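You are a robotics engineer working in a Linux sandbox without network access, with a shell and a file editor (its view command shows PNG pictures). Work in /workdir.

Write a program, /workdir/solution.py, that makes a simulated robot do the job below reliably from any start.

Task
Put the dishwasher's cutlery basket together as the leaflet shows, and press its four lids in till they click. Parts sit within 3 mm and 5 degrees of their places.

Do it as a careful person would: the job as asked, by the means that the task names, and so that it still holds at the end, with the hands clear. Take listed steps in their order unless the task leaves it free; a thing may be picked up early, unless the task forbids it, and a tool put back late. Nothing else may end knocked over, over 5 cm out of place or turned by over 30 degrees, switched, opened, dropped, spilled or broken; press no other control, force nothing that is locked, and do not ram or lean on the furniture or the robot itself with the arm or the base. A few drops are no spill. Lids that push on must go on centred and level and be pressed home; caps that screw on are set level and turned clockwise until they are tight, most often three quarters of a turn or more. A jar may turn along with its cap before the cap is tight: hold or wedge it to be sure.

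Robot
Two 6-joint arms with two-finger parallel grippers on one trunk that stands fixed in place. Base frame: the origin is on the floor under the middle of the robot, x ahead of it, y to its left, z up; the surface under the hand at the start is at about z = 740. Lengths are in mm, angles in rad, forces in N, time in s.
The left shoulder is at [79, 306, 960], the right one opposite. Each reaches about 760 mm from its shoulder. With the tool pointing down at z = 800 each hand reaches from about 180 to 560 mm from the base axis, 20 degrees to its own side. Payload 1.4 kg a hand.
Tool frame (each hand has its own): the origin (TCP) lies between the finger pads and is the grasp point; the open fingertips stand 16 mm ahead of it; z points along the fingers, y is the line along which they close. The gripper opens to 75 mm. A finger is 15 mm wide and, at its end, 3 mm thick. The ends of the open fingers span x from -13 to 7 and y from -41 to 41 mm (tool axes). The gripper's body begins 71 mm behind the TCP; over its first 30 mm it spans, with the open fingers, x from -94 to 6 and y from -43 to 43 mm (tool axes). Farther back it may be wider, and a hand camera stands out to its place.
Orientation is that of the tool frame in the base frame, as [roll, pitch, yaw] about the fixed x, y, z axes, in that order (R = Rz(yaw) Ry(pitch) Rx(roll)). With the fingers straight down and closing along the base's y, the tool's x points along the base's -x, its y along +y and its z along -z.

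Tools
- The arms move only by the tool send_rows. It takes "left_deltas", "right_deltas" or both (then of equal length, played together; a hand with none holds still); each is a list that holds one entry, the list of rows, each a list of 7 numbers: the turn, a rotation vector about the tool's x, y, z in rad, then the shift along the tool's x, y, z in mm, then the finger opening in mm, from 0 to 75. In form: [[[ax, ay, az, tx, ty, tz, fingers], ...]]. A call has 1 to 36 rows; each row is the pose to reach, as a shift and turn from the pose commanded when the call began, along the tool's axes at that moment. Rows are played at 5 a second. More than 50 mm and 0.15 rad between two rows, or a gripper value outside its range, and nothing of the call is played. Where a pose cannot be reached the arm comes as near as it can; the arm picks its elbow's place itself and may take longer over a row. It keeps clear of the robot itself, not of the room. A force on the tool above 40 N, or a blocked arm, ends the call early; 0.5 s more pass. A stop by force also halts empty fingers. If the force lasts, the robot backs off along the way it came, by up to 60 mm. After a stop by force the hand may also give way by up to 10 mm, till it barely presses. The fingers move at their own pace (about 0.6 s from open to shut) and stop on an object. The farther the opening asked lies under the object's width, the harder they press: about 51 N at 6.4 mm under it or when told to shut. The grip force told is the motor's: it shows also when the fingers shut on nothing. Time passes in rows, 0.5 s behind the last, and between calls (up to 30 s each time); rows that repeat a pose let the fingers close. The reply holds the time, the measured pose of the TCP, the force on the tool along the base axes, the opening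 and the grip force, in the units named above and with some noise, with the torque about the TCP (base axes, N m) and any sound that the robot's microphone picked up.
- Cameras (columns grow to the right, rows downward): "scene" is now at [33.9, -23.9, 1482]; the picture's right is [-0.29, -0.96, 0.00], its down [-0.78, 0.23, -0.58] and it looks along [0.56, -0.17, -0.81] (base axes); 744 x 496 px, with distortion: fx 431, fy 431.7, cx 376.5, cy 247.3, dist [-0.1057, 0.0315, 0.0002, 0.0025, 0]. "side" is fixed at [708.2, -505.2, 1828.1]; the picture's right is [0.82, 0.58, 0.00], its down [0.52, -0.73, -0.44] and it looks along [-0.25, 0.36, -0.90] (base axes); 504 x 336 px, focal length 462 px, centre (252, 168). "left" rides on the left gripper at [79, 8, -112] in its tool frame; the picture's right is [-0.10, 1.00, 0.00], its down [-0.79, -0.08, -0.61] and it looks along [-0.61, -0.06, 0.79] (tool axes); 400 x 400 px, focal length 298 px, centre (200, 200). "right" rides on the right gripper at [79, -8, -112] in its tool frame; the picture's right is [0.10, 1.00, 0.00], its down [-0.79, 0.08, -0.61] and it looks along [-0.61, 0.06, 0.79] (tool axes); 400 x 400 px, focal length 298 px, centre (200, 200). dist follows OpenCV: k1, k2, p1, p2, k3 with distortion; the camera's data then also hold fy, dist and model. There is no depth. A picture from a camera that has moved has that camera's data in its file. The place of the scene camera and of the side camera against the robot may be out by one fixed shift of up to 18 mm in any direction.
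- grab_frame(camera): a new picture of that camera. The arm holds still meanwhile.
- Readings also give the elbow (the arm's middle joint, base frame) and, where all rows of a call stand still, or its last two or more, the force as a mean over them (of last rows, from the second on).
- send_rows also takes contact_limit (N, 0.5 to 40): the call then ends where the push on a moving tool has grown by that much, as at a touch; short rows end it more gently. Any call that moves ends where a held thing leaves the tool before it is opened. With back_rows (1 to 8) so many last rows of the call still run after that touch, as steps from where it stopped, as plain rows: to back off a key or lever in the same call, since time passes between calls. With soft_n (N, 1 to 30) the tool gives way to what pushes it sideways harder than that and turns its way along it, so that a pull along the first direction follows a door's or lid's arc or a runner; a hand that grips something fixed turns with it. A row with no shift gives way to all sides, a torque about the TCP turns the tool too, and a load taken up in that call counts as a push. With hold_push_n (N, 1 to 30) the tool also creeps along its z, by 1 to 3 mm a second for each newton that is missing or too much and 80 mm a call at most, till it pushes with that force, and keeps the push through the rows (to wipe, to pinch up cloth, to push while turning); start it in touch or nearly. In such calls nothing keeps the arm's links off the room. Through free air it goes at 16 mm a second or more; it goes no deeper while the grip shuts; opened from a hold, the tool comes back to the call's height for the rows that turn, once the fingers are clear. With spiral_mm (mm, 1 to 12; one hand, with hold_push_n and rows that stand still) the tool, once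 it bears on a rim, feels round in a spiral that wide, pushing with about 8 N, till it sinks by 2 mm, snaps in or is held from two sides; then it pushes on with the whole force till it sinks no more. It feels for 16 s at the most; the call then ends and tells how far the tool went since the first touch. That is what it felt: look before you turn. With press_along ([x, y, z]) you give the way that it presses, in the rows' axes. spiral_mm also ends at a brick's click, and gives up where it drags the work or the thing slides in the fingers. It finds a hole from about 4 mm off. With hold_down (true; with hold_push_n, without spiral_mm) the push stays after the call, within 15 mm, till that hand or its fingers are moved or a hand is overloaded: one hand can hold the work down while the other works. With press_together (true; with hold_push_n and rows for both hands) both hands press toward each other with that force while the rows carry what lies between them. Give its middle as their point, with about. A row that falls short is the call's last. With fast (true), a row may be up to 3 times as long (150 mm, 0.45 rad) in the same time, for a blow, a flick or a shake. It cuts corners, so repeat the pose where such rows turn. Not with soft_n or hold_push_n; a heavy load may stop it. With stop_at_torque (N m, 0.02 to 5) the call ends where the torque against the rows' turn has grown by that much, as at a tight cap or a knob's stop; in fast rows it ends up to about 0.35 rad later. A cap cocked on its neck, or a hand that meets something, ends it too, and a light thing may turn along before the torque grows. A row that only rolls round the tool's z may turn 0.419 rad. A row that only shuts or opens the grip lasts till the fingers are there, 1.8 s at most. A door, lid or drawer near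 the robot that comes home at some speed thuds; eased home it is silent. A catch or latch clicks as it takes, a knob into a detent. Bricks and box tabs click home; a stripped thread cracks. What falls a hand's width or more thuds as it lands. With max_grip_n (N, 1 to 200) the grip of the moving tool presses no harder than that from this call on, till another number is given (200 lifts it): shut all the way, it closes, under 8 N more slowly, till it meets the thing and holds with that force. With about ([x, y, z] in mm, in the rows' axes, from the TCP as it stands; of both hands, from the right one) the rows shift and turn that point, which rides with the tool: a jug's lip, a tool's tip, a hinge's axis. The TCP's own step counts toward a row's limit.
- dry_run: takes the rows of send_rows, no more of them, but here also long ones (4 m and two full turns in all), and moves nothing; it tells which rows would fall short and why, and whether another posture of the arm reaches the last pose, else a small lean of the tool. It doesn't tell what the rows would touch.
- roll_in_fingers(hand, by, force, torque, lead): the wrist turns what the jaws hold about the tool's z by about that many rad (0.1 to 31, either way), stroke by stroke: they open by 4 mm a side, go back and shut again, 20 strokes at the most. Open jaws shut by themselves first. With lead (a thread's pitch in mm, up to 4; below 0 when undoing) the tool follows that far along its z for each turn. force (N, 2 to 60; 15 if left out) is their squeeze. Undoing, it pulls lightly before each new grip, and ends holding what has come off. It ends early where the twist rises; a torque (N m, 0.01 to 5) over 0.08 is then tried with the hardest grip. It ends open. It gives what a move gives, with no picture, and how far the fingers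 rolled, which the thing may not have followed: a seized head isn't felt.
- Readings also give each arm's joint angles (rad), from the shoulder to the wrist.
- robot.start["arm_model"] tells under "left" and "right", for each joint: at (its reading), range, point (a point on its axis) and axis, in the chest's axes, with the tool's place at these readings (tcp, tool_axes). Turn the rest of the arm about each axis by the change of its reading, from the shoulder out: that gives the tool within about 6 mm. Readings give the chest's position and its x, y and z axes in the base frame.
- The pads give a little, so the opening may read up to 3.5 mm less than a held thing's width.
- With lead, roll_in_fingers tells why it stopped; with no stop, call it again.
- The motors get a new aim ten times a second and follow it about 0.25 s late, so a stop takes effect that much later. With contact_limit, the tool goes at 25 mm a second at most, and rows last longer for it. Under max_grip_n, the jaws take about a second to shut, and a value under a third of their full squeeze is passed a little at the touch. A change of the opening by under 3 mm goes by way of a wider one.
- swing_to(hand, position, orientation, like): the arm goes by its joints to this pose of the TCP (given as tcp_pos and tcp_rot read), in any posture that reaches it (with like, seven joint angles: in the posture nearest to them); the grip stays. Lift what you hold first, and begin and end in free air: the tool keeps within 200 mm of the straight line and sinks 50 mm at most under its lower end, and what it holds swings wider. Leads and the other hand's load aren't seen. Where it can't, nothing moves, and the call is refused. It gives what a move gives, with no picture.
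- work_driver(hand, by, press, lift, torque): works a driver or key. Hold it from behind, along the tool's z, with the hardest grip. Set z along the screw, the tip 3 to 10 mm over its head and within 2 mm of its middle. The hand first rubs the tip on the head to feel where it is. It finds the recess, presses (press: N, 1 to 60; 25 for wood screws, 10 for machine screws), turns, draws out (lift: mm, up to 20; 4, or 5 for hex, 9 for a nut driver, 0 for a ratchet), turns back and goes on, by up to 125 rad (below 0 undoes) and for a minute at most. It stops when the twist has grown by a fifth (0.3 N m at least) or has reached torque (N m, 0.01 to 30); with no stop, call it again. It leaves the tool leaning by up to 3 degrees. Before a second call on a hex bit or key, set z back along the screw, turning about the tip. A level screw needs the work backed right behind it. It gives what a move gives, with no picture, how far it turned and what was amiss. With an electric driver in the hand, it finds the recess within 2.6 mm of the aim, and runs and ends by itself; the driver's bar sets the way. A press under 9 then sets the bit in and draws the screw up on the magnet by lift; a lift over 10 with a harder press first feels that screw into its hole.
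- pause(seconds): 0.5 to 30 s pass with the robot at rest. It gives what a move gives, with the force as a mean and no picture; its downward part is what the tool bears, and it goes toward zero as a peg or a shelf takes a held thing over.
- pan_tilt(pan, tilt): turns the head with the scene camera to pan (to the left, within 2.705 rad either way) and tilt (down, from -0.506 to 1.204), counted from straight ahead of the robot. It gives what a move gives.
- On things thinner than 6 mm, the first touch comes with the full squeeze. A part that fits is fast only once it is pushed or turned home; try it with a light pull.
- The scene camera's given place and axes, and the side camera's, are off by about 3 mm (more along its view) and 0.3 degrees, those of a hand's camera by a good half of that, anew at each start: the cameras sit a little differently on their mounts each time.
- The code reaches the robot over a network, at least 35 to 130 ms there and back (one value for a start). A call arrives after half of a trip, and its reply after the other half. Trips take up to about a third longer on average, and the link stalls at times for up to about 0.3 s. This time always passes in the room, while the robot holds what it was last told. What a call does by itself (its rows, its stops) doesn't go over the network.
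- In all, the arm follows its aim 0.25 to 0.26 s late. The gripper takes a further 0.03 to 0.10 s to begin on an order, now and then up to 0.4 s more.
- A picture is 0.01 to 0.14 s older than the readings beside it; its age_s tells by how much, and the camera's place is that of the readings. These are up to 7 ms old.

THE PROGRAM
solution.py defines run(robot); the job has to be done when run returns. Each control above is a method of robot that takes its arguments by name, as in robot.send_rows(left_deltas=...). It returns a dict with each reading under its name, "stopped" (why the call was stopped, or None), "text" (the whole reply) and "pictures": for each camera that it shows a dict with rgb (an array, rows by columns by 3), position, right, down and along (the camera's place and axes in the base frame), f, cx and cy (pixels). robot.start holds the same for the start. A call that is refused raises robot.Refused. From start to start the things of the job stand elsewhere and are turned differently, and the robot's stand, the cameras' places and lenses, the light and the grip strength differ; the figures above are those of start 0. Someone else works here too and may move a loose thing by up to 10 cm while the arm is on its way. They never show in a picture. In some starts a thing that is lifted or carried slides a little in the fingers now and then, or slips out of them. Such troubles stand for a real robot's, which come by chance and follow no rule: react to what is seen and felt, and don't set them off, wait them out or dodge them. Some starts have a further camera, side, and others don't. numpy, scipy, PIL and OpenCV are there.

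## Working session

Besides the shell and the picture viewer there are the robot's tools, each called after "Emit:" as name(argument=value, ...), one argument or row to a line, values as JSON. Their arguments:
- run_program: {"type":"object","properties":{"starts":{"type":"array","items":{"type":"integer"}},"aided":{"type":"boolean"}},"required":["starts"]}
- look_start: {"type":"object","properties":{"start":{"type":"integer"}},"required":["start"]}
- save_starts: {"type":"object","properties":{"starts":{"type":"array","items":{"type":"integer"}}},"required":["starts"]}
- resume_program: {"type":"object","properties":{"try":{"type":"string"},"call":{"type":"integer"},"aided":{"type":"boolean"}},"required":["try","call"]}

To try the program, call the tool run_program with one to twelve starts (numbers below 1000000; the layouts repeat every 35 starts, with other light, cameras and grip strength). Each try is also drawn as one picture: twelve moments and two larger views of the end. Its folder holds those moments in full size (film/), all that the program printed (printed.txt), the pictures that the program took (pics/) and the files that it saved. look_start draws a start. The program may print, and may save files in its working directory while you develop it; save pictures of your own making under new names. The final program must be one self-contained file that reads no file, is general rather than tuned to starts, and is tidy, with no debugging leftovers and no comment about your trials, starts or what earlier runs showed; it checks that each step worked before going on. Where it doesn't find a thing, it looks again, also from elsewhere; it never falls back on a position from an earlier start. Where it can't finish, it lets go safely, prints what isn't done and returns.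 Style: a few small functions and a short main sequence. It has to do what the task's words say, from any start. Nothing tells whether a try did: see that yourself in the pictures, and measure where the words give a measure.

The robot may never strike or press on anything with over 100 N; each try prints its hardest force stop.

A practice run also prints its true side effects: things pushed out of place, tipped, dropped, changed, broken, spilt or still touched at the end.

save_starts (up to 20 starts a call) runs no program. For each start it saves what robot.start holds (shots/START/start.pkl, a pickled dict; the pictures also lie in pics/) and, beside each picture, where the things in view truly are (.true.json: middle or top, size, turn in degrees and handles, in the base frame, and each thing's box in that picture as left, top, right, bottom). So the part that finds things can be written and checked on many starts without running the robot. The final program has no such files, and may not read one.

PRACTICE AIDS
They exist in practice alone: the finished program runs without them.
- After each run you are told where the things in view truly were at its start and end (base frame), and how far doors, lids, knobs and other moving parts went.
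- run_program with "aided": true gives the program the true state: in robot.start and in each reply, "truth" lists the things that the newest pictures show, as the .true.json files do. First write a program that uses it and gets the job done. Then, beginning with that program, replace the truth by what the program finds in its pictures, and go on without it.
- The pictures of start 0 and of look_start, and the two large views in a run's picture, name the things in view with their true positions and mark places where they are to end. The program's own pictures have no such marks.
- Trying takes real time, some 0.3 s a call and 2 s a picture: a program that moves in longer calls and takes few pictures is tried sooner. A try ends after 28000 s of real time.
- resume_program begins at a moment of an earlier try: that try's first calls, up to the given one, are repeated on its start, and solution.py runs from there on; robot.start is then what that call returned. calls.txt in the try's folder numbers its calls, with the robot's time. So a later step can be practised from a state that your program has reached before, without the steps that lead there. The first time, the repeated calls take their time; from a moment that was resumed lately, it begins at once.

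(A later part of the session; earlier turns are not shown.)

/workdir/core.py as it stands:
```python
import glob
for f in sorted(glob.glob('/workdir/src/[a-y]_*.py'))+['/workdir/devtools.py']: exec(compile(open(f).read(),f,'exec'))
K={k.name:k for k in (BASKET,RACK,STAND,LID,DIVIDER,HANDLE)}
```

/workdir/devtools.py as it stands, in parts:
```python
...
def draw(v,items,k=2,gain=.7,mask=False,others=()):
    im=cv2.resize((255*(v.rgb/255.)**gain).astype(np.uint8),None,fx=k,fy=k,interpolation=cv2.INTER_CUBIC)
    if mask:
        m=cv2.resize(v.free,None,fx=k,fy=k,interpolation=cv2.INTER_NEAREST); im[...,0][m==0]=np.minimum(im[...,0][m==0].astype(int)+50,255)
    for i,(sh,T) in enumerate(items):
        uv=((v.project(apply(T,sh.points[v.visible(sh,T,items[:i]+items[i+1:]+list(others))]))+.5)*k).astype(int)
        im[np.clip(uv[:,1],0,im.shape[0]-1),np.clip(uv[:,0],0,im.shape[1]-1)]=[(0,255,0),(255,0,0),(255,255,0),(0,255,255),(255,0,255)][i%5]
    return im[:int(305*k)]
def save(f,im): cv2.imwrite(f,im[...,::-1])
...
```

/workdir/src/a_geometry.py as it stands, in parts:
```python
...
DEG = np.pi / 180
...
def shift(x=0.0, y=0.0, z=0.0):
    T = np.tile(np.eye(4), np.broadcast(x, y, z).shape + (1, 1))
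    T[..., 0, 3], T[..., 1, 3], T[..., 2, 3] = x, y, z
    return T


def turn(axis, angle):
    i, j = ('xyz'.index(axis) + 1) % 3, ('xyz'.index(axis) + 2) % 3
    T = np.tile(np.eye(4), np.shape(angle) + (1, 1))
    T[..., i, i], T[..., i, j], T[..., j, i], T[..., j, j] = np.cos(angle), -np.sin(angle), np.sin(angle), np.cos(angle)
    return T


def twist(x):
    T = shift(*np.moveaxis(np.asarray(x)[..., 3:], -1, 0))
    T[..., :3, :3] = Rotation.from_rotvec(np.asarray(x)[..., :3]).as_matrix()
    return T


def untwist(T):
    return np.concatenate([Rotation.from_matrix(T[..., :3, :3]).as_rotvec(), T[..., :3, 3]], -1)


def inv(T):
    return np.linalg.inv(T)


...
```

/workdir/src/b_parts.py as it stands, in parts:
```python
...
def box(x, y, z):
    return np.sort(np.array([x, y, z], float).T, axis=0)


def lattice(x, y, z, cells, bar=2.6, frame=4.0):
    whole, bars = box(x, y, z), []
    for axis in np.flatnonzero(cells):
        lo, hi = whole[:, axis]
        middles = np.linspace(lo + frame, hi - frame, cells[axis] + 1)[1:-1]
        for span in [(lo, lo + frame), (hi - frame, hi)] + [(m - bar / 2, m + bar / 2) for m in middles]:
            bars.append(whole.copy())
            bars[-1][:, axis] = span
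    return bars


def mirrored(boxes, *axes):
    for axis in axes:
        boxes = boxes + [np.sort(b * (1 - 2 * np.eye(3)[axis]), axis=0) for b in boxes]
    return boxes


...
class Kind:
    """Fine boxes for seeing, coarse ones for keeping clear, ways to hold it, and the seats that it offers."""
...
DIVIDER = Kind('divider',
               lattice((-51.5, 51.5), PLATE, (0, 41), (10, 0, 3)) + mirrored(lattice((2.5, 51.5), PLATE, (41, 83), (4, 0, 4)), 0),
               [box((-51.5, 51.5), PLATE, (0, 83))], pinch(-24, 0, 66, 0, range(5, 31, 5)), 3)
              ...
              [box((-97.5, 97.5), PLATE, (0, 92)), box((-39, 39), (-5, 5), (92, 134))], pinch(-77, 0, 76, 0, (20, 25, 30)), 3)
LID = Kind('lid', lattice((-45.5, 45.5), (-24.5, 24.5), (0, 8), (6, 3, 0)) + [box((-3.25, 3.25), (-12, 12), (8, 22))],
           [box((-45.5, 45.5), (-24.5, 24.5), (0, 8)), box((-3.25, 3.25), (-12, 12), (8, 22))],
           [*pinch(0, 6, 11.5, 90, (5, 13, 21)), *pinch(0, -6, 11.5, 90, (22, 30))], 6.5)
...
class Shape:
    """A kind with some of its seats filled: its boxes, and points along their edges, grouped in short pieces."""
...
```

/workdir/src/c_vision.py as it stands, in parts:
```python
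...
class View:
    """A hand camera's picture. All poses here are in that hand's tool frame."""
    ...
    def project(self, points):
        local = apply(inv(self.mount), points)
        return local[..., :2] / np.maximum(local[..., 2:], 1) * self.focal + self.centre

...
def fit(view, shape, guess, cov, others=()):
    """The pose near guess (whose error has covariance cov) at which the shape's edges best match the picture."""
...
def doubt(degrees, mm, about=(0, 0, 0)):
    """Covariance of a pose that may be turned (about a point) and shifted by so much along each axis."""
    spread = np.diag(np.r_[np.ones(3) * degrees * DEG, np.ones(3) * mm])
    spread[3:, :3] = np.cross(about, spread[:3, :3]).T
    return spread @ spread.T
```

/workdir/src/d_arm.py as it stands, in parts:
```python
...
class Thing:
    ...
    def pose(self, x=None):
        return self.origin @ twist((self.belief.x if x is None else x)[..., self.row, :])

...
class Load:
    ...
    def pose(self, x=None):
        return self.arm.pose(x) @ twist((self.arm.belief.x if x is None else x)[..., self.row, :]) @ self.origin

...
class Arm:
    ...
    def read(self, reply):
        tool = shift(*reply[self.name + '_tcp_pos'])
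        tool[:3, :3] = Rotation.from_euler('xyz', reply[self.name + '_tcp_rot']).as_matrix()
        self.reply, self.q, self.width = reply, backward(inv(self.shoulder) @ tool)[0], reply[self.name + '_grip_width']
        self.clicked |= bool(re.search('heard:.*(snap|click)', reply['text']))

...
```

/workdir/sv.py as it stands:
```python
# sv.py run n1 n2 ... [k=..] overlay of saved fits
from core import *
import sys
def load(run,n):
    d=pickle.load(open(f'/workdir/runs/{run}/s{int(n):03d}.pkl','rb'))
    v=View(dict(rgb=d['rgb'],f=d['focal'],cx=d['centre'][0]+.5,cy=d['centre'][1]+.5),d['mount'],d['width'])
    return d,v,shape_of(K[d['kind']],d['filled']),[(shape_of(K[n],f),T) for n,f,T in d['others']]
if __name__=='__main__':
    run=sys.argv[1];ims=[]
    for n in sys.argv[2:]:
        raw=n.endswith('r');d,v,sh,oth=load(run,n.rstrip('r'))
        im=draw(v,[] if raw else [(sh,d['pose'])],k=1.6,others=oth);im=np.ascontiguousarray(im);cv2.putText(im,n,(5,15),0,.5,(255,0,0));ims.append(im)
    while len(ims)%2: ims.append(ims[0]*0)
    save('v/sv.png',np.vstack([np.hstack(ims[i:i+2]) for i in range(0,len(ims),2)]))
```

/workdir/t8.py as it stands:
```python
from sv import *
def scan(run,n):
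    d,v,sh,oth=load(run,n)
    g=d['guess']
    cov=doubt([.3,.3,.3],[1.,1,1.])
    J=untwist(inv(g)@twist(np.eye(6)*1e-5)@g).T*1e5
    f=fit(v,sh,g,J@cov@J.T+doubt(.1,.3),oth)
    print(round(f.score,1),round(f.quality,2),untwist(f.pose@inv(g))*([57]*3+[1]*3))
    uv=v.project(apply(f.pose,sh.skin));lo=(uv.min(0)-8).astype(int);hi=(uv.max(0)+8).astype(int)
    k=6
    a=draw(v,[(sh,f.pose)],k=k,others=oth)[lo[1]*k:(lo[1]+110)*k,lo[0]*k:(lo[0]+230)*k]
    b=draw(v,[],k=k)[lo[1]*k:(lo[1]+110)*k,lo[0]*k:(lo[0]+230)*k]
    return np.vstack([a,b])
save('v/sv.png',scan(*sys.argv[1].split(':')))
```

View /workdir/v/sv.png

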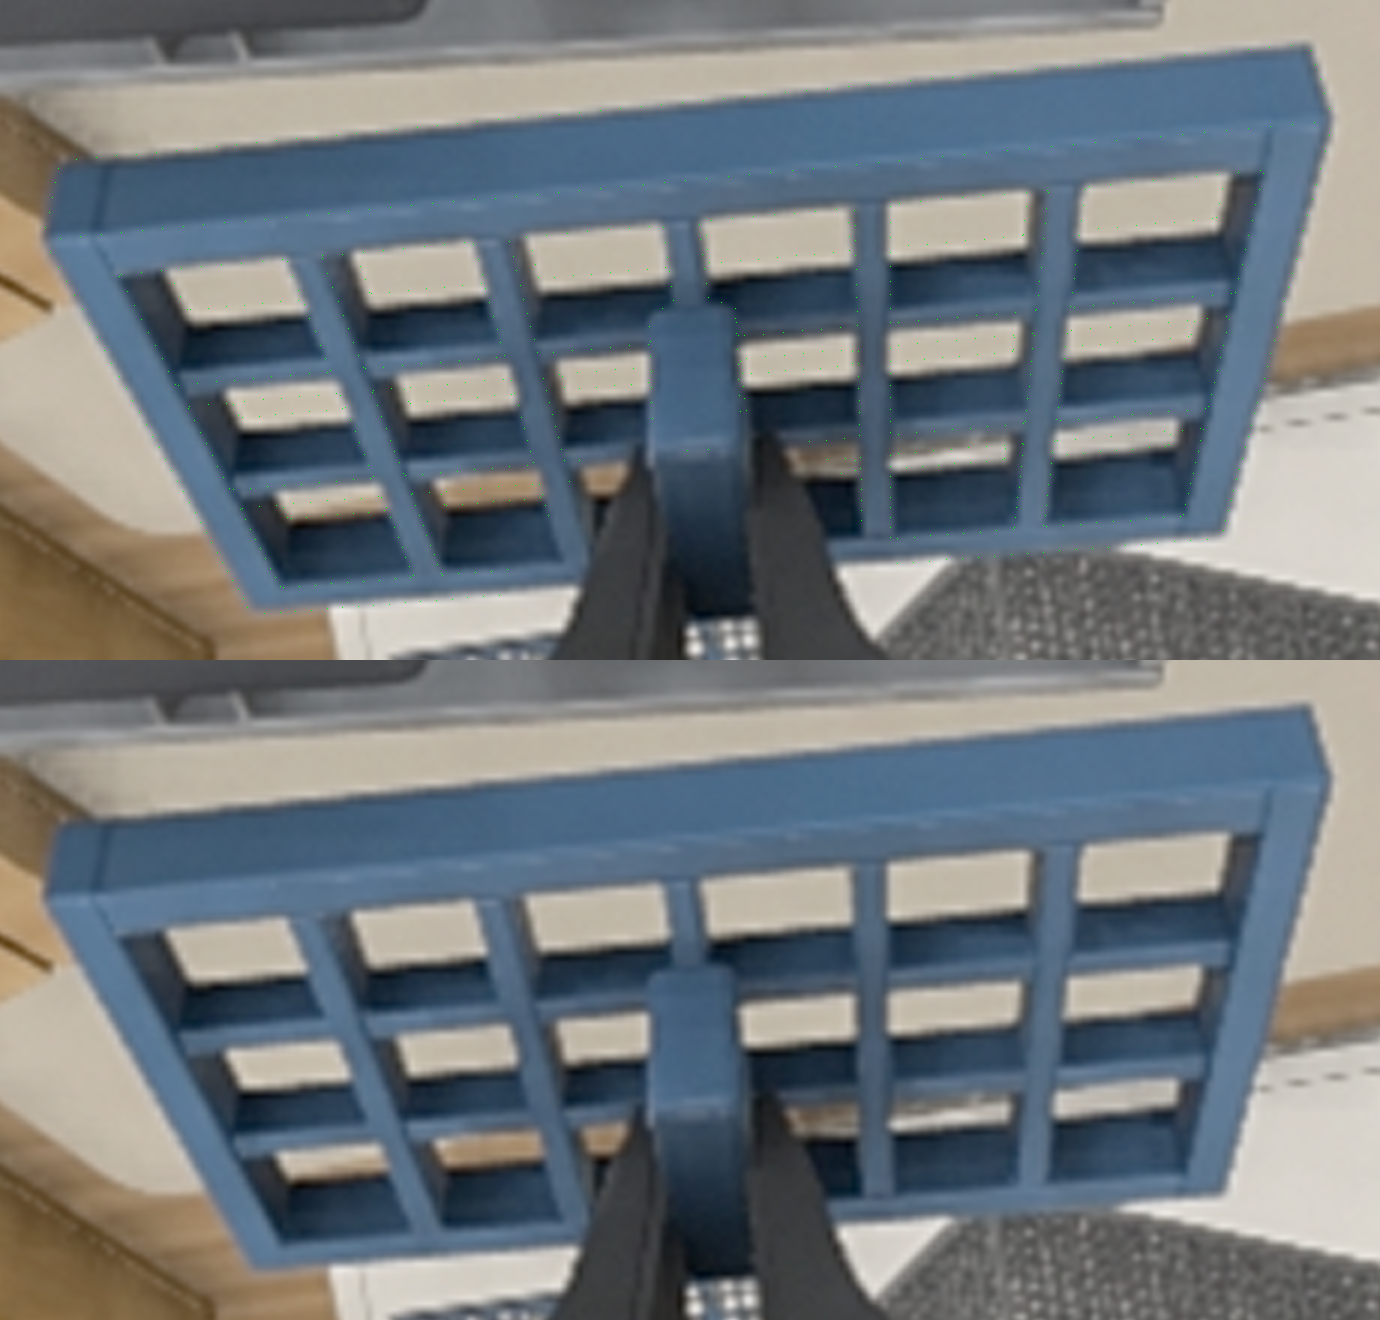

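```bash
cd /workdir && sed -i 's/im\[np.clip(uv\[:,1\],0,im.shape\[0\]-1),np.clip(uv\[:,0\],0,im.shape\[1\]-1)\]=\(.*\)$/for dx,dy in itertools.product(range(1+int(k>3)*2),repeat=2): im[np.clip(uv[:,1]+dy-(k>3),0,im.shape[0]-1),np.clip(uv[:,0]+dx-(k>3),0,im.shape[1]-1)]=\1/' devtools.py && sed -i 's/return np.vstack(\[a,b\])/return a/; s/^save.*/save("v\/sv.png",np.vstack([scan(*a.split(":")) for a in sys.argv[1:]]))/' t8.py && python3 t8.py 019_start24:89 019_start26:82
```

```text
32.9 0.5 [-0.07 -0.06  0.08  0.5   0.71  0.15]
39.3 0.62 [ 0.03 -0.05  0.03 -0.22 -0.92 -0.61]
```

View /workdir/v/sv.png

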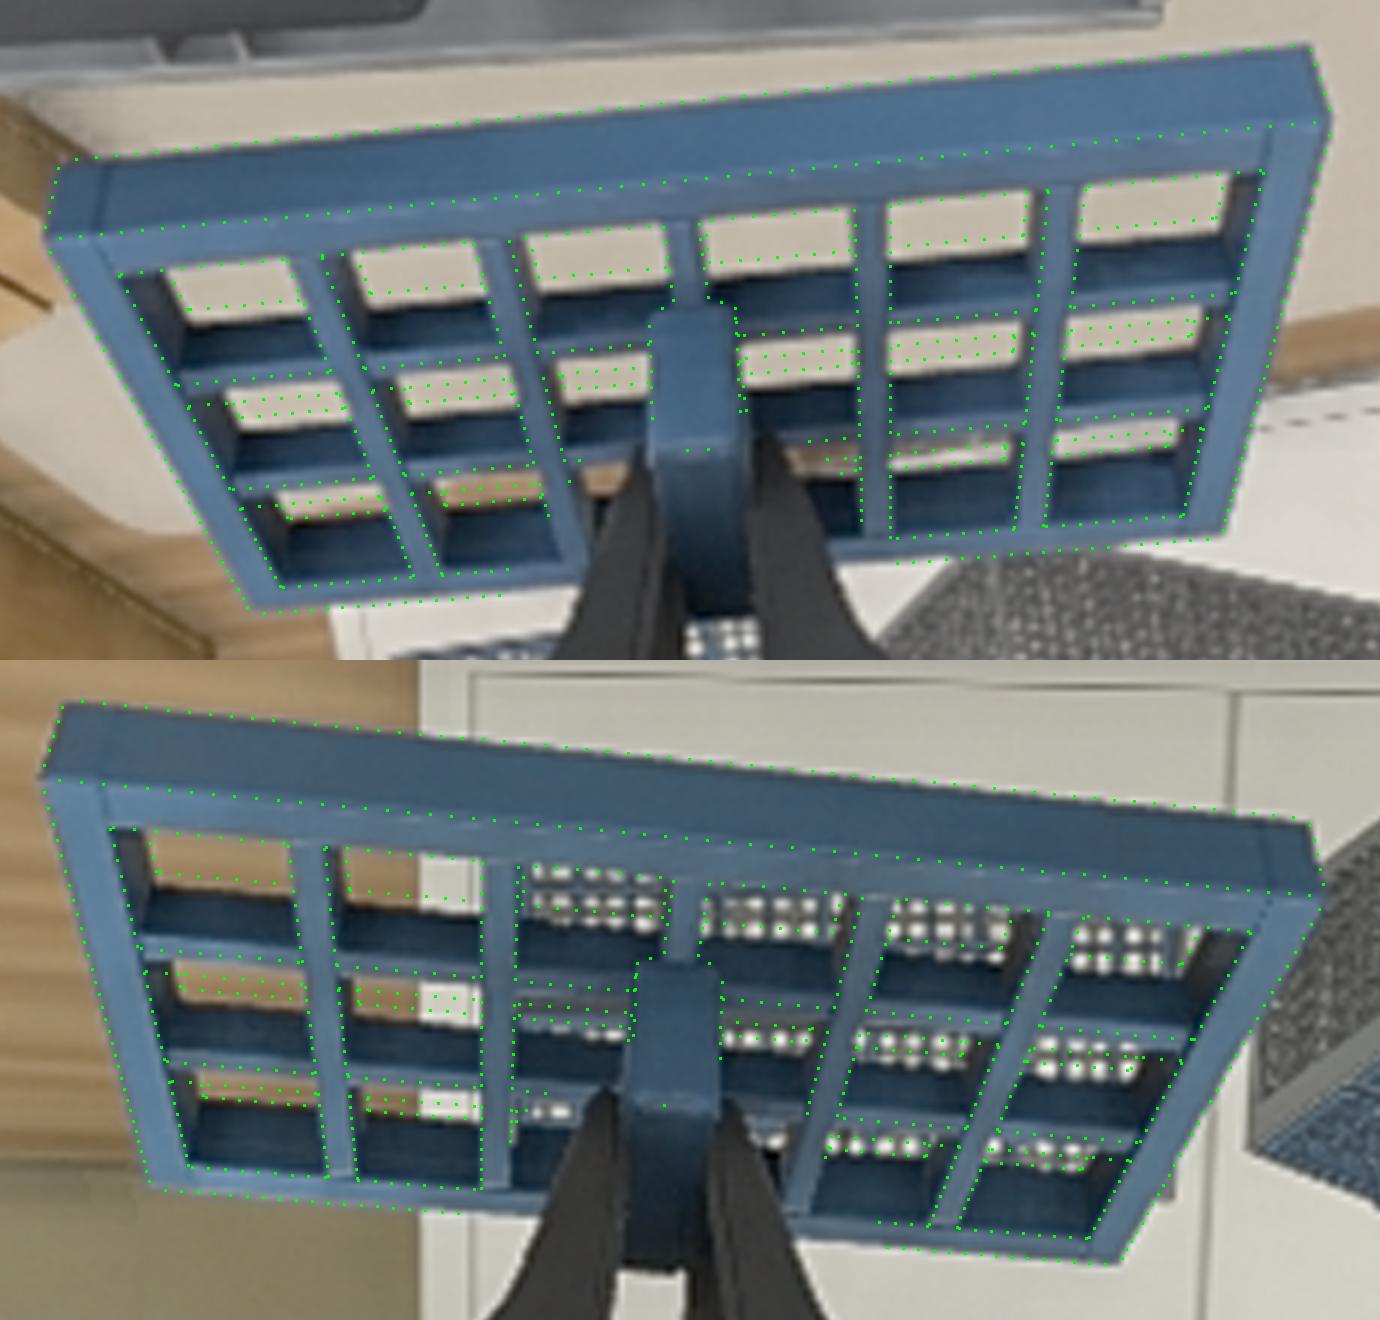

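```bash
cd /workdir && cat > t9.py <<'E'
from sv import *
import re,glob
items=[]
for r in glob.glob('runs/019_*'):
    for l in open(r+'/log.txt'):
        m=re.search(r'see#(\d+) \w+ Load lid',l)
        if m: items.append((r[5:],m[1]))
print(len(items))
items=items[::3][:10]
D=[load(*i) for i in items]
def lid(lo,hi,bar=2.6,frame=4.,half=(45.5,24.5),fin=(3.25,12,22),bar2=None):
    bs=lattice((-half[0],half[0]),(-half[1],half[1]),(0,8),(6,3,0),bar,frame)
    for b in bs[-2:]:
        b[:,2]=lo,hi
        if bar2: b[:,1]=b[:,1].mean()+np.array([-.5,.5])*bar2
    return Shape(Kind('lid',bs+[box((-fin[0],fin[0]),(-fin[1],fin[1]),(8,fin[2]))],LID.solids),())
def test(**k):
    sh=lid(**k);R=[]
    for d,v,_,oth in D:
        g=inv(twist(np.zeros(6)))@d['guess']
        cov=doubt([.3,4,.3],[2.,1,2.])
        J=untwist(inv(g)@twist(np.eye(6)*1e-5)@g).T*1e5
        f=fit(v,sh,g,J@cov@J.T+doubt(.1,.3),oth);R.append([f.score,f.quality,*untwist(f.pose@inv(g))*([57]*3+[1]*3)])
    R=np.array(R);print(k,R.mean(0)[:2],R[:,3].round(1))
for lo,hi in((0,8),(.8,7.2),(1.2,6.8),(1.6,6.4),(2,6),(1.6,7.2),(2,7)): test(lo=lo,hi=hi)
E
python3 t9.py
```

```text
38
{'lo': 0, 'hi': 8} [28.85  0.52] [ 0.9  0.3 -5.3  1.1  0.1 -0.  -2.7 -2.8 -4.1 -0.3]
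{'lo': 0.8, 'hi': 7.2} [33.9   0.61] [ 0.9  0.4 -0.8  1.5 -0.3 -0.3  0.2  0.1 -0.2  2.4]
{'lo': 1.2, 'hi': 6.8} [40.21  0.7 ] [ 0.7  0.7 -0.3  1.2 -0.1 -0.7  0.2  0.3  0.   2.9]
{'lo': 1.6, 'hi': 6.4} [40.88  0.7 ] [ 0.4  0.6 -0.1  1.3 -0.9 -0.2  0.5 -0.  -0.1  3.1]
{'lo': 2, 'hi': 6} [36.94  0.62] [-0.3  1.   0.   1.9  0.   0.1  0.4  0.4  0.3  3. ]
{'lo': 1.6, 'hi': 7.2} [38.93  0.69] [ 1.   0.6 -0.   1.5 -0.1 -0.1  0.4  0.6  0.3  3.1]
{'lo': 2, 'hi': 7} [39.63  0.69] [ 1.   0.7  0.2  1.5 -0.2  0.2  0.6  0.6  0.4  3.3]
```

```bash
cd /workdir && python3 - <<'E'
s=open('t9.py').read()
s=s.replace("bar2=None):","bar2=None,c=0,px=0,py=0):").replace("    for b in bs[-2:]:","    for b in bs[2:7]: b[:,2]=c,8-c; b[:,0]+=b[:,0].mean()*px\n    for b in bs[-2:]:\n        b[:,1]+=b[:,1].mean()*py")
s=s[:s.index('for lo,hi in')]+'''
B=dict(lo=1.4,hi=6.6)
for k in ({},dict(bar=2.2),dict(bar=3.),dict(bar2=2.2),dict(bar2=3),dict(c=.4),dict(c=.8),dict(frame=3.6),dict(frame=4.4),dict(px=.015),dict(px=-.015),dict(py=.06),dict(py=-.06),dict(half=(45.2,24.5)),dict(half=(45.8,24.5)),dict(half=(45.5,24.2)),dict(half=(45.5,24.8)),dict(fin=(3,12,22)),dict(fin=(3.5,12,22)),dict(fin=(3.25,11,22)),dict(fin=(3.25,13,22))): test(**B,**k)
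'''
open('t9.py','w').write(s)
E
python3 t9.py
```

```text
38
{'lo': 1.4, 'hi': 6.6} [41.6   0.72] [ 0.8  1.  -0.1  1.3  0.1 -0.4  0.6  0.3 -0.3  3. ]
{'lo': 1.4, 'hi': 6.6, 'bar': 2.2} [40.17  0.69] [ 0.9  0.8 -0.1  1.4 -0.4 -0.3  0.4  0.4 -0.   3. ]
{'lo': 1.4, 'hi': 6.6, 'bar': 3.0} [41.21  0.72] [ 0.5  0.7 -0.2  1.2 -0.2 -0.6  0.5  0.3  0.1  3. ]
{'lo': 1.4, 'hi': 6.6, 'bar2': 2.2} [40.85  0.71] [ 0.8  0.9 -0.   1.4 -0.4 -0.3  0.4  0.5  0.1  3.1]
{'lo': 1.4, 'hi': 6.6, 'bar2': 3} [41.78  0.73] [ 0.5  0.8 -0.2  1.1  0.5 -0.6  0.5  0.3  0.   2.9]
{'lo': 1.4, 'hi': 6.6, 'c': 0.4} [41.41  0.71] [ 0.6  0.8 -0.2  1.2 -0.3 -0.7  0.3  0.3 -0.2  3. ]
{'lo': 1.4, 'hi': 6.6, 'c': 0.8} [40.95  0.7 ] [ 0.6  0.8 -0.2  1.1 -0.2 -0.7  0.3  0.1 -0.1  3. ]
{'lo': 1.4, 'hi': 6.6, 'frame': 3.6} [41.07  0.71] [ 0.6  1.4  0.1  0.9 -0.1 -0.5  0.5  0.6  0.3  3.1]
{'lo': 1.4, 'hi': 6.6, 'frame': 4.4} [38.84  0.69] [ 0.8  0.5 -1.2  1.  -0.1 -0.3  0.3 -0.1 -0.2  2.7]
{'lo': 1.4, 'hi': 6.6, 'px': 0.015} [39.93  0.69] [ 0.6  0.7 -0.1  1.1 -0.5 -0.5  0.6  0.3  0.   3. ]
{'lo': 1.4, 'hi': 6.6, 'px': -0.015} [40.34  0.7 ] [ 0.9  1.1 -0.1  1.3 -0.1 -0.4  0.7  0.4 -0.2  3.1]
{'lo': 1.4, 'hi': 6.6, 'py': 0.06} [39.45  0.69] [ 0.9  1.3 -0.1  1.4  0.7 -0.4  0.7  0.5  0.5  3.2]
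{'lo': 1.4, 'hi': 6.6, 'py': -0.06} [39.23  0.68] [-0.1  0.8 -0.3  1.1 -1.2 -0.4  0.2  0.2  0.1  2.8]
{'lo': 1.4, 'hi': 6.6, 'half': (45.2, 24.5)} [41.25  0.72] [ 1.   1.4  0.1  1.2  0.2 -0.2  0.9  0.6  0.3  3.3]
{'lo': 1.4, 'hi': 6.6, 'half': (45.8, 24.5)} [42.27  0.73] [ 0.3  0.2 -0.4  1.  -0.2 -0.6  0.5  0.1 -0.3  2.8]
{'lo': 1.4, 'hi': 6.6, 'half': (45.5, 24.2)} [42.35  0.74] [ 0.3 -0.1 -0.9  0.9 -0.7 -0.9 -0.2 -0.3 -0.7  2.4]
{'lo': 1.4, 'hi': 6.6, 'half': (45.5, 24.8)} [41.22  0.72] [1.1 1.9 0.4 1.4 0.2 0.  0.9 0.9 0.5 3.6]
{'lo': 1.4, 'hi': 6.6, 'fin': (3, 12, 22)} [41.62  0.72] [ 0.8  1.  -0.2  1.3  0.1 -0.4  0.6  0.3 -0.3  3.1]
{'lo': 1.4, 'hi': 6.6, 'fin': (3.5, 12, 22)} [41.57  0.72] [ 0.8  1.  -0.2  1.1 -0.  -0.4  0.6  0.3 -0.3  3.1]
{'lo': 1.4, 'hi': 6.6, 'fin': (3.25, 11, 22)} [41.66  0.72] [ 0.8  0.7 -0.2  1.2  0.1 -0.4  0.3  0.3  0.   3.1]
{'lo': 1.4, 'hi': 6.6, 'fin': (3.25, 13, 22)} [41.54  0.72] [ 0.8  0.9 -0.2  1.3  0.2 -0.4  0.6  0.3  0.   3.1]
```

```bash
cd /workdir && python3 - <<'E'
s=open('src/b_parts.py').read()
old=s[s.index('def lattice('):s.index('def mirrored')]
new='''def lattice(x, y, z, cells, bar=2.7, frame=4.0):
    """A frame with crossed bars; the second set of bars is the thinner."""
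    whole, bars, across = box(x, y, z), [], cells.index(0)
    for axis, thinning in zip(np.flatnonzero(cells), THIN):
        lo, hi = whole[:, axis]
        for i, middle in enumerate([lo + frame / 2, hi - frame / 2, *np.linspace(lo + frame, hi - frame, cells[axis] + 1)[1:-1]]):
            bars.append(whole.copy())
            bars[-1][:, axis] = middle + np.array([-.5, .5]) * (frame if i < 2 else bar)
            bars[-1][:, across] += (i > 1) * thinning * np.ptp(whole[:, across]) * np.array([.5, -.5])
    return bars


'''
s=s.replace(old,'THIN = eval(__import__("os").environ.get("THIN","(0,.34)"))\n'+new)
open('src/b_parts.py','w').write(s)
E
cat > t9.py <<'E'
from sv import *
import re,glob
for pat,step in(('Load divider',3),('Load handle',1),('Thing basket',20),('Thing rack',8)):
    items=[]
    for r in sorted(glob.glob('runs/019_*')):
        for l in open(r+'/log.txt'):
            m=re.search(r'see#(\d+) \w+ '+pat,l)
            if m: items.append((r[5:],m[1]))
    R=[]
    for i in items[::step][:16]:
        d,v,sh,oth=load(*i)
        f=fit(v,sh,d['pose'],doubt(.3,.7),oth);R.append([f.score,f.quality])
    print(THIN,pat,len(R),np.mean(R,0).round(3))
E
for t in "(0,0)" "(0,.34)" "(.34,0)"; do THIN=$t python3 t9.py; done
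```

```text
(0, 0) Load divider 16 [11.43  0.41]
(0, 0) Load handle 10 [35.53  0.41]
(0, 0) Thing basket 16 [95.84  0.4 ]
(0, 0) Thing rack 9 [50.89  0.77]
(0, 0.34) Load divider 16 [11.21  0.41]
(0, 0.34) Load handle 10 [33.82  0.39]
(0, 0.34) Thing basket 16 [89.18  0.37]
(0, 0.34) Thing rack 9 [51.22  0.77]
(0.34, 0) Load divider 16 [10.81  0.4 ]
(0.34, 0) Load handle 10 [33.33  0.39]
(0.34, 0) Thing basket 16 [77.82  0.33]
(0.34, 0) Thing rack 9 [50.62  0.76]
```

```bash
cd /workdir && python3 - <<'E'
s=open('src/b_parts.py').read()
old=s[s.index('THIN = eval'):s.index('def mirrored')]
new='''def lattice(x, y, z, cells, bar=2.6, frame=4.0):
    whole, bars = box(x, y, z), []
    for axis in np.flatnonzero(cells):
        lo, hi = whole[:, axis]
        middles = np.linspace(lo + frame, hi - frame, cells[axis] + 1)[1:-1]
        for span in [(lo, lo + frame), (hi - frame, hi)] + [(m - bar / 2, m + bar / 2) for m in middles]:
            bars.append(whole.copy())
            bars[-1][:, axis] = span
    return bars


'''
s=s.replace(old,new)
s=s.replace("""LID = Kind('lid', lattice((-45.5, 45.5), (-24.5, 24.5), (0, 8), (6, 3, 0)) + [box((-3.25, 3.25), (-12, 12), (8, 22))],
""","""LID = Kind('lid', lattice((-45.5, 45.5), (-24.4, 24.4), (0, 8), (6, 1, 0)) + [box((-3.25, 3.25), (-12, 12), (8, 22))]
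           + mirrored([box((-45.5, 45.5), (5.45, 8.2), (1.4, 6.6))], 1),
""")
open('src/b_parts.py','w').write(s)
E
grep -h "Load divider\|Load handle\|gauge\|grasp [rs]" runs/019_start{0,21,13,5,26}/log.txt | sed 's/^\[ *[0-9]* c[0-9]*\] *//' | tr -s ' ' | cut -c1-100 | grep -v "width [56]"| head -90
```

```text
grasp rack miss [-0.09 0.05 -0.12 0.44 -0.03 0.46] after [-0.08 -0.12 0.24 -0.08 0.19 0.84] width 2.
see#36 left Load divider s 5.1 q 0.5 innov [-0.15 -0.25 0.19 0.41 -0.66 0.31]
see#38 right Load divider s 26.3 q 0.6 innov [ 0.03 0.35 0.06 -1.59 0.14 -1.23]
gauge [ 0.07 0.35 -0.1 0.33 -0.56 0.3 ] width 1.9
grasp rack miss [ 0.09 0.11 -0.02 0.49 -0.36 -0.48] after [ 0.08 0.11 0.08 0.65 -0.54 -0.46] width 1
see#45 left Load divider s 4.7 q 0.42 innov [-0.46 0.46 0.62 -0.58 -0.81 -0.05]
see#47 right Load divider s 7.0 q 0.16 innov [ 0.15 4.16 -0.11 -6.3 0.18 2.07]
gauge [ 0.03 4.06 -0.33 -1.6 -0.49 -3. ] width 2.0
see#50 left Load divider s 4.5 q 0.39 innov [-0.01 -0.06 0.16 0.32 0.12 0.23]
see#52 right Load divider s 13.5 q 0.29 innov [ 0.03 0.97 -0.05 -0.23 0.42 0.13]
gauge [-0.03 4.69 -0.38 -2.59 -0.46 -3.3 ] width 2.0
see#61 left Load divider s 4.0 q 0.35 innov [-0. -0. 0. 0. -0. -0.]
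see#63 right Load divider s 13.2 q 0.3 innov [ 0. 0.3 0.01 -0.98 0.44 0.59]
gauge [-0.03 4.95 -0.37 -2.56 -0.44 -4.28] width 2.0
see#72 left Load divider s 3.7 q 0.33 innov [ 0. 0. 0. -0. 0. 0.]
see#74 right Load divider s 12.2 q 0.27 innov [-0.01 0.29 0.03 -0.52 0.7 -0.19]
gauge [-0.03 5.18 -0.37 -2.56 -0.43 -4.4 ] width 2.0
grasp rack miss [ 0.08 0.03 -0.07 -0.76 -0.29 -0.38] after [ 0.24 -0.1 -0.16 -1.1 -0.84 -0.24] width
see#35 left Load divider s 3.5 q 0.32 innov [ 0.26 0.13 0.28 -0.29 1.7 -0.13]
see#37 right Load divider s 11.9 q 0.29 innov [ 0.08 5.68 -0.19 -6.58 1.32 1.38]
gauge [-0.42 5.05 0.18 -2.65 1.11 -2.07] width 2.0
see#46 left Load divider s 5.3 q 0.47 innov [-0.24 0.5 0.14 -0.75 -0.16 -0.24]
see#48 right Load divider s 17.2 q 0.38 innov [-0.11 0.4 -0.1 1.01 1. -0.02]
gauge [-0.38 5.61 0.07 -3.22 1.16 -2.57] width 2.0
see#57 left Load divider s 3.9 q 0.35 innov [-0. 0.01 0.12 -0.1 -0.08 0.1 ]
see#59 right Load divider s 16.0 q 0.36 innov [-0.05 -0.08 -0.01 -0.17 0.45 0.1 ]
gauge [-0.4 5.6 0.03 -3.08 1.12 -3.09] width 2.0
see#68 left Load divider s 2.7 q 0.23 innov [ 0.02 0.05 0.07 -0.23 -0.1 -0.13]
see#70 right Load divider s 15.8 q 0.38 innov [-0.03 -0.04 0.08 -0.93 0.23 1.13]
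gauge [-0.41 5.75 0.01 -2.89 1.08 -3.82] width 2.0
grasp rack miss [-0.15 0.14 -0.02 0.77 -0.12 -0.06] after [-0.33 0.03 -0.02 0.46 0.56 -0.13] width 2
see#24 left Load divider s 3.2 q 0.35 innov [-0.11 0.22 -0.12 -0.46 0.23 -0.2 ]
see#26 right Load divider s 24.5 q 0.64 innov [ 0.04 -0.21 0.07 0.34 -0.54 -0.19]
gauge [0.1 0.05 0.04 0.22 0.38 0.35] width 2.0
grasp rack miss [ 0.15 0.04 0.01 -0.63 -0.52 -0.36] after [-0.02 -0.02 0.01 -0.82 0.17 -0.54] width 
see#33 left Load divider s 1.7 q 0.19 innov [-0.15 -0.02 0.13 -0.06 -2.19 0.1 ]
see#35 right Load divider s 24.8 q 0.57 innov [ 0.01 0.01 -0.02 0.55 -0.24 -0.95]
gauge [ 0.15 0.03 -0.15 -0.2 -1.97 0.59] width 2.2
see#44 left Load divider s 3.1 q 0.34 innov [-0. -0. -0. 0. 0. 0.]
see#46 right Load divider s 26.7 q 0.61 innov [ 0.02 0.29 -0.05 0.4 0.27 -0.18]
gauge [ 0.15 0.12 -0.15 -0.38 -1.95 0.36] width 2.2
see#55 left Load divider s 2.6 q 0.29 innov [ 0.06 0.35 -0.02 -0.72 0.07 -0.32]
see#57 right Load divider s 25.1 q 0.56 innov [-0.02 -0.19 0.02 -0.19 -0.22 0.9 ]
gauge [ 0.13 0.2 -0.15 0.02 -1.93 -0.09] width 2.2
see#66 left Load divider s 0.9 q 0.1 innov [-0.08 -0.24 -0.04 0.45 -0.21 -0.06]
see#68 right Load divider s 23.8 q 0.54 innov [-0.01 0.07 0. 0. -0.28 0.31]
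gauge [ 0.14 0.25 -0.15 -0.11 -1.94 -0.21] width 2.2
grasp rack miss [-0.1 -0.12 0.02 0.22 0.52 0.53] after [-0.1 -0.01 0.02 0.63 0.61 0.48] width 1.9
see#41 left Load divider s 4.9 q 0.52 innov [-0.34 -0.48 0.14 0.94 -0.55 0.44]
see#43 right Load divider s 30.9 q 0.76 innov [-0.01 0. 0.04 0.15 0.18 0.49]
gauge [ 0.2 -0.41 -0.14 -0.38 -0.21 -0.36] width 1.9
grasp rack miss [ 0.01 -0.09 -0.02 -0.78 0.42 0.61] after [ 0.02 -0.43 -0.02 -1.92 0.73 -0.69] width
see#50 left Load divider s 2.4 q 0.32 innov [-0.21 -0.56 0.13 0.73 2.01 -0.02]
see#52 right Load divider s 30.8 q 0.7 innov [ 0.02 0.45 0.53 -1.42 -2.05 -0.95]
gauge [0.08 0.25 0.11 0.4 1.88 0.83] width 1.8
grasp rack miss [ 0.01 0.24 -0.06 0.58 -0.16 0.02] after [-0.04 -0.16 -0.06 -0.99 -0.35 -0.89] width
see#59 left Load divider s 2.4 q 0.21 innov [-0.2 0.62 0.22 -1.17 -0.59 -0.61]
see#61 right Load divider s 35.7 q 0.79 innov [-0.03 -0.66 0.08 0.15 0.14 -0.12]
gauge [ 0.08 0.08 -0.23 0.8 -0.44 0.04] width 2.1
grasp stand miss [-0.26 0.19 -0.01 0.74 0.77 -0.39] after [-0.28 0.14 -0.07 0.53 0.89 -0.41] width 1
see#68 right Load handle s 0.5 q 0.06 innov [ 0.47 0.82 0.43 -1.63 1.63 -1.39]
see#70 left Load handle s 64.6 q 0.62 innov [-0.75 0.12 -0.42 -0.37 -1.98 -2.47]
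gauge [ 0.23 0.24 0.18 0.58 -0.28 1.19] width 1.9
grasp rack miss [-0.03 -0.01 -0.03 -0.08 -0.13 -0.18] after [-0.03 -0.13 -0.03 -0.37 -0.24 -0.09] wi
see#24 left Load divider s 4.5 q 0.48 innov [-0.08 0.34 0.36 -0.63 0.12 -0.4 ]
see#26 right Load divider s 29.9 q 0.64 innov [ 0.21 -0.34 -0.17 0.24 -2.86 0.06]
gauge [ 0.02 0.15 -0.1 0.16 -0.11 0.65] width 1.9
grasp rack miss [-0.06 0.07 -0.2 0.64 0.63 0.05] after [ 0.06 -0.04 -0.2 0.03 0.11 -0.25] width 2.0
see#33 left Load divider s 4.9 q 0.5 innov [ 0.04 0.46 0.25 -0.85 0.31 -0.4 ]
see#35 right Load divider s 30.6 q 0.69 innov [-0. -0.22 0. -0.4 -0.1 -0.52]
gauge [-0.08 0.29 -0.11 0.68 0.1 0.3 ] width 2.0
see#38 left Load divider s 4.6 q 0.47 innov [-0.07 0.27 0.14 -0.32 -0.06 -0.15]
see#40 right Load divider s 30.2 q 0.68 innov [ 0.03 -0.03 -0.07 0.55 -0.32 -0.39]
gauge [-0.07 0.34 -0.19 0.61 0.1 0.36] width 2.0
see#43 left Load divider s 4.0 q 0.41 innov [ 0. 0. -0. 0. -0. -0.]
see#45 right Load divider s 32.1 q 0.72 innov [ 0.01 -0.09 -0.02 0.03 -0.12 -0.02]
gauge [-0.06 0.24 -0.19 0.8 0.11 0.29] width 2.0
grasp rack miss [ 0.09 -0.18 -0.17 -1.14 0.13 -0.15] after [ 0.2 -0.17 -0.17 -1.28 0.12 -0.19] width
see#52 left Load divider s 5.5 q 0.48 innov [-0.28 0.18 0.44 -0.23 0.07 -0.07]
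see#54 right Load divider s 32.4 q 0.73 innov [ 0.03 -0.02 0.01 0.47 0.16 -0.99]
gauge [ 0.01 0.16 -0.33 0.03 0.08 0.67] width 1.9
grasp stand miss [-0.12 0.07 -0.06 1.01 0.24 -0.02] after [-0.11 0.18 -0.06 1.05 0.54 0.39] width 1.
see#61 right Load handle s 0.7 q 0.08 innov [-0.35 0.18 -0. -0.34 -1.09 -0.35]
see#63 left Load handle s 80.5 q 0.72 innov [-0.58 -0.37 -0.29 -0.25 -2.53 0.28]
gauge [ 0.31 -0.3 0.16 0.48 -0.78 -0.18] width 1.7
```

```bash
cd /workdir && cat > t7.py <<'E'
from sv import *
def scan(run,n):
    d,v,sh,oth=load(run,n)
    g=d['guess'];out=[]
    tool=g@DIVIDER.grips[2]
    for a,x,z in itertools.product((-12,-6,0,6,12),(-6,0,6),(-6,0,6)):
        g2=g@shift(-24,0,66)@turn('y',a*DEG)@shift(24+x,0,-66+z)
        f=fit(v,sh,g2,doubt([.5,2,.5],[2,1,2],(-24,0,66)),oth)
        out.append((f.quality,f))
    out.sort(key=lambda o:-o[0])
    for q,f in out[:4]: print(run,n,round(f.score,1),round(f.quality,2),untwist(shift(24,0,-66)@inv(g)@f.pose@shift(-24,0,66))*([57]*3+[1]*3))
    return [draw(v,[(sh,out[0][1].pose)],k=2,others=oth),draw(v,[(sh,d['pose'])],k=2,others=oth)]
ims=sum([scan(*a.split(':')) for a in sys.argv[1:]],[])
save('v/sv.png',np.vstack([np.hstack(ims[i:i+2]) for i in range(0,len(ims),2)]))
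E
python3 t7.py 019_start0:47 019_start21:37
```

```text
019_start0 47 20.9 0.46 [ 0.    4.77  0.04 -1.87  0.13 -4.39]
019_start0 47 19.1 0.42 [ 0.06  4.79  0.01 -1.86  0.07 -4.19]
019_start0 47 18.8 0.41 [ 0.06  4.52 -0.04 -1.97  0.14 -4.55]
019_start0 47 18.2 0.4 [ 0.09  4.42 -0.01 -1.99  0.4  -4.73]
019_start21 37 32.4 0.72 [ 0.06  6.02 -0.   -0.51  0.32 -4.81]
019_start21 37 30.6 0.69 [ 0.09  6.12 -0.05 -0.42  0.49 -4.56]
019_start21 37 28.7 0.64 [ 0.07  6.07  0.   -0.44  0.67 -4.78]
019_start21 37 28.5 0.64 [ 0.1   5.87 -0.05 -0.68  0.74 -4.9 ]
```

View /workdir/v/sv.png

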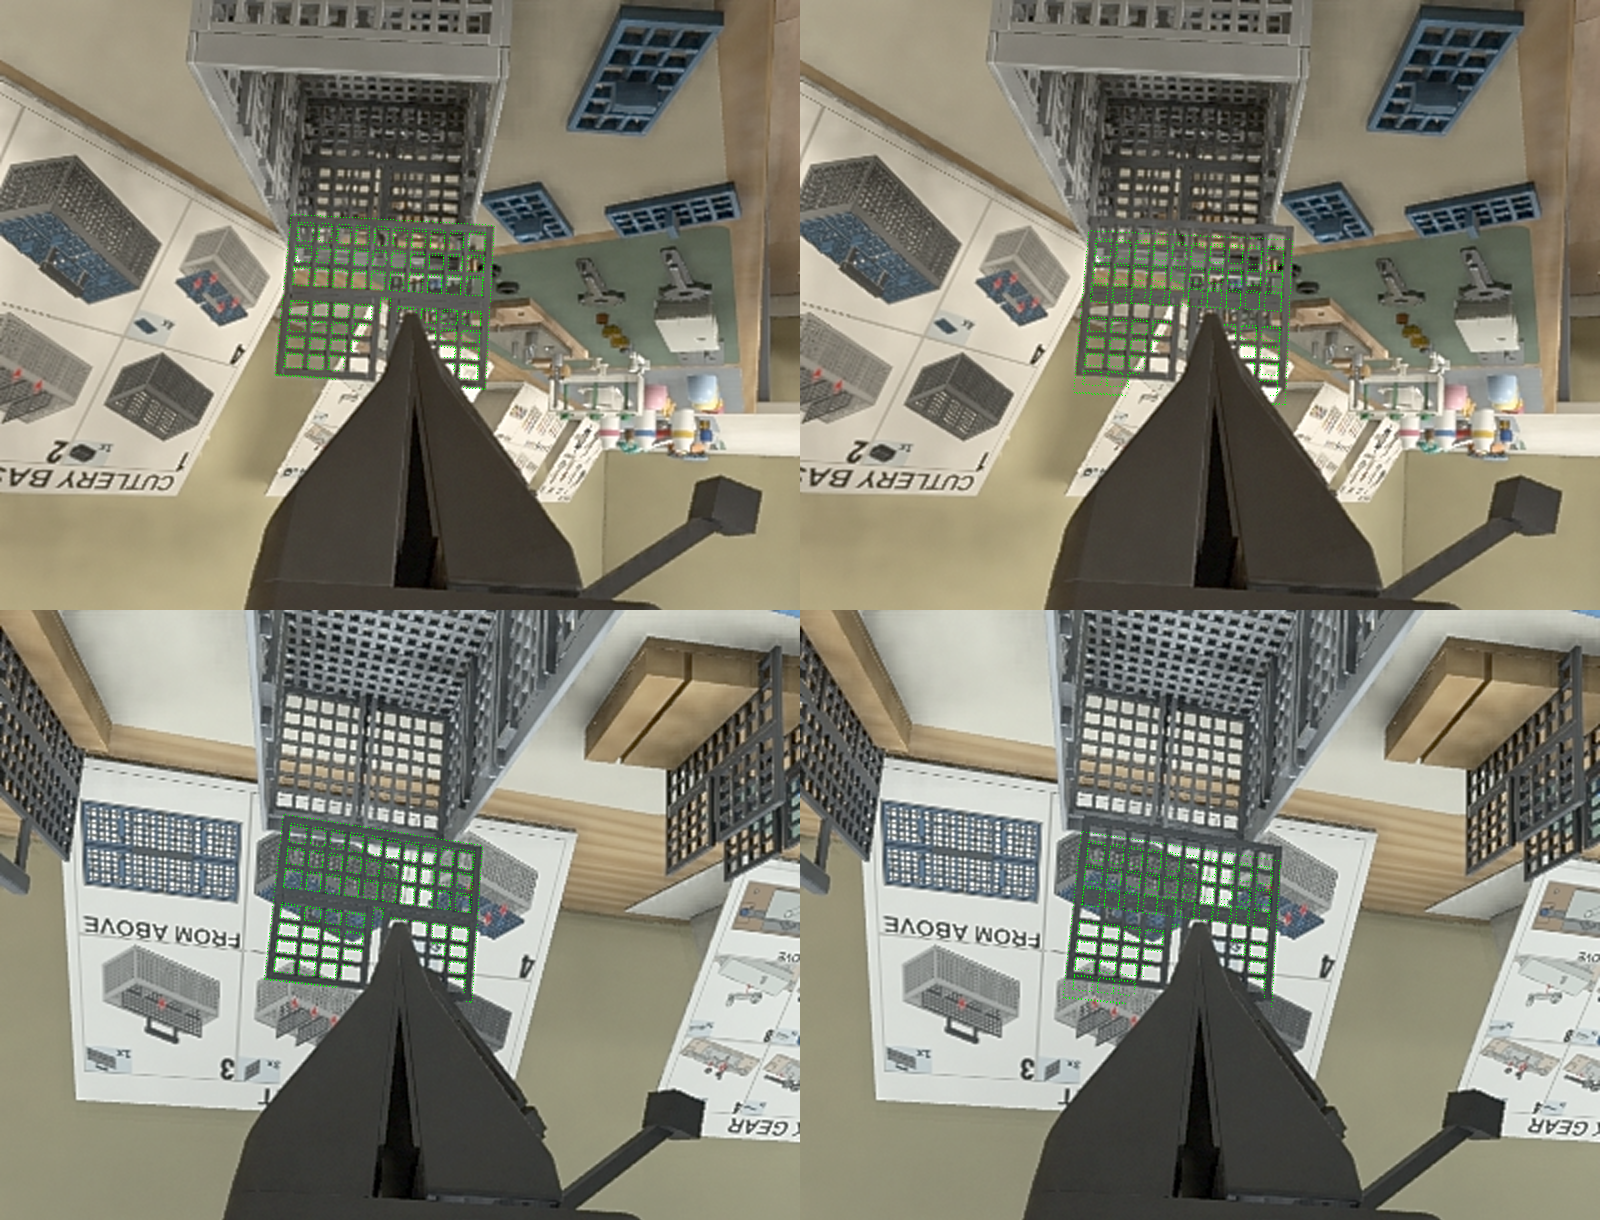

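```bash
cd /workdir && cat > t10.py <<'E'
from core import *
import glob
ims=[]
for r in sorted(glob.glob('runs/019_*'))[:4]:
    out=pickle.load(open(r+'/survey.pkl','rb'))[0]
    for h in('left','right'):
        vs=[o for o in out if o[0]==h]
        v=View(dict(rgb=np.max([o[2] for o in vs],0),f=298,cx=200,cy=200),vs[0][3],vs[0][4])
        k=8;im=cv2.resize((255*(v.rgb/255)**.5).astype(np.uint8),None,fx=k,fy=k,interpolation=cv2.INTER_CUBIC)
        for p in v.project([(x,y,z) for x in(5,) for y in(-3,0,3) for z in(16,10,0)]): cv2.circle(im,tuple(((p+.5)*k).astype(int)),2,(0,255,0),-1)
        c=v.project([(5,0,16)])[0].astype(int)
        ims.append(im[(c[1]-12)*k:(c[1]+48)*k,(c[0]-22)*k:(c[0]+22)*k]); print(r,h,vs[0][4],c)
save('v/sv.png',np.vstack([np.hstack(ims[:4]),np.hstack(ims[4:])]))
E
python3 t10.py; python3 -c "
import json;print(json.load(open('/workdir/start0/pics/000_left.json')))"
```

```text
runs/019_start0 left 0.2 [199 159]
runs/019_start0 right 0.0 [199 159]
runs/019_start13 left 0.1 [199 160]
runs/019_start13 right 0.1 [200 158]
runs/019_start17 left 0.0 [199 158]
runs/019_start17 right 0.0 [200 158]
runs/019_start21 left 0.2 [197 160]
runs/019_start21 right 0.0 [200 159]
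{'position': [220.8, 405.0, 1095.1], 'right': [0.0972, 0.9952, 0.0079], 'down': [0.7935, -0.0824, 0.603], 'along': [0.6008, -0.0524, -0.7977], 'f': 297.5, 'cx': 200.0, 'cy': 200.0, 'age_s': 0.046}
```

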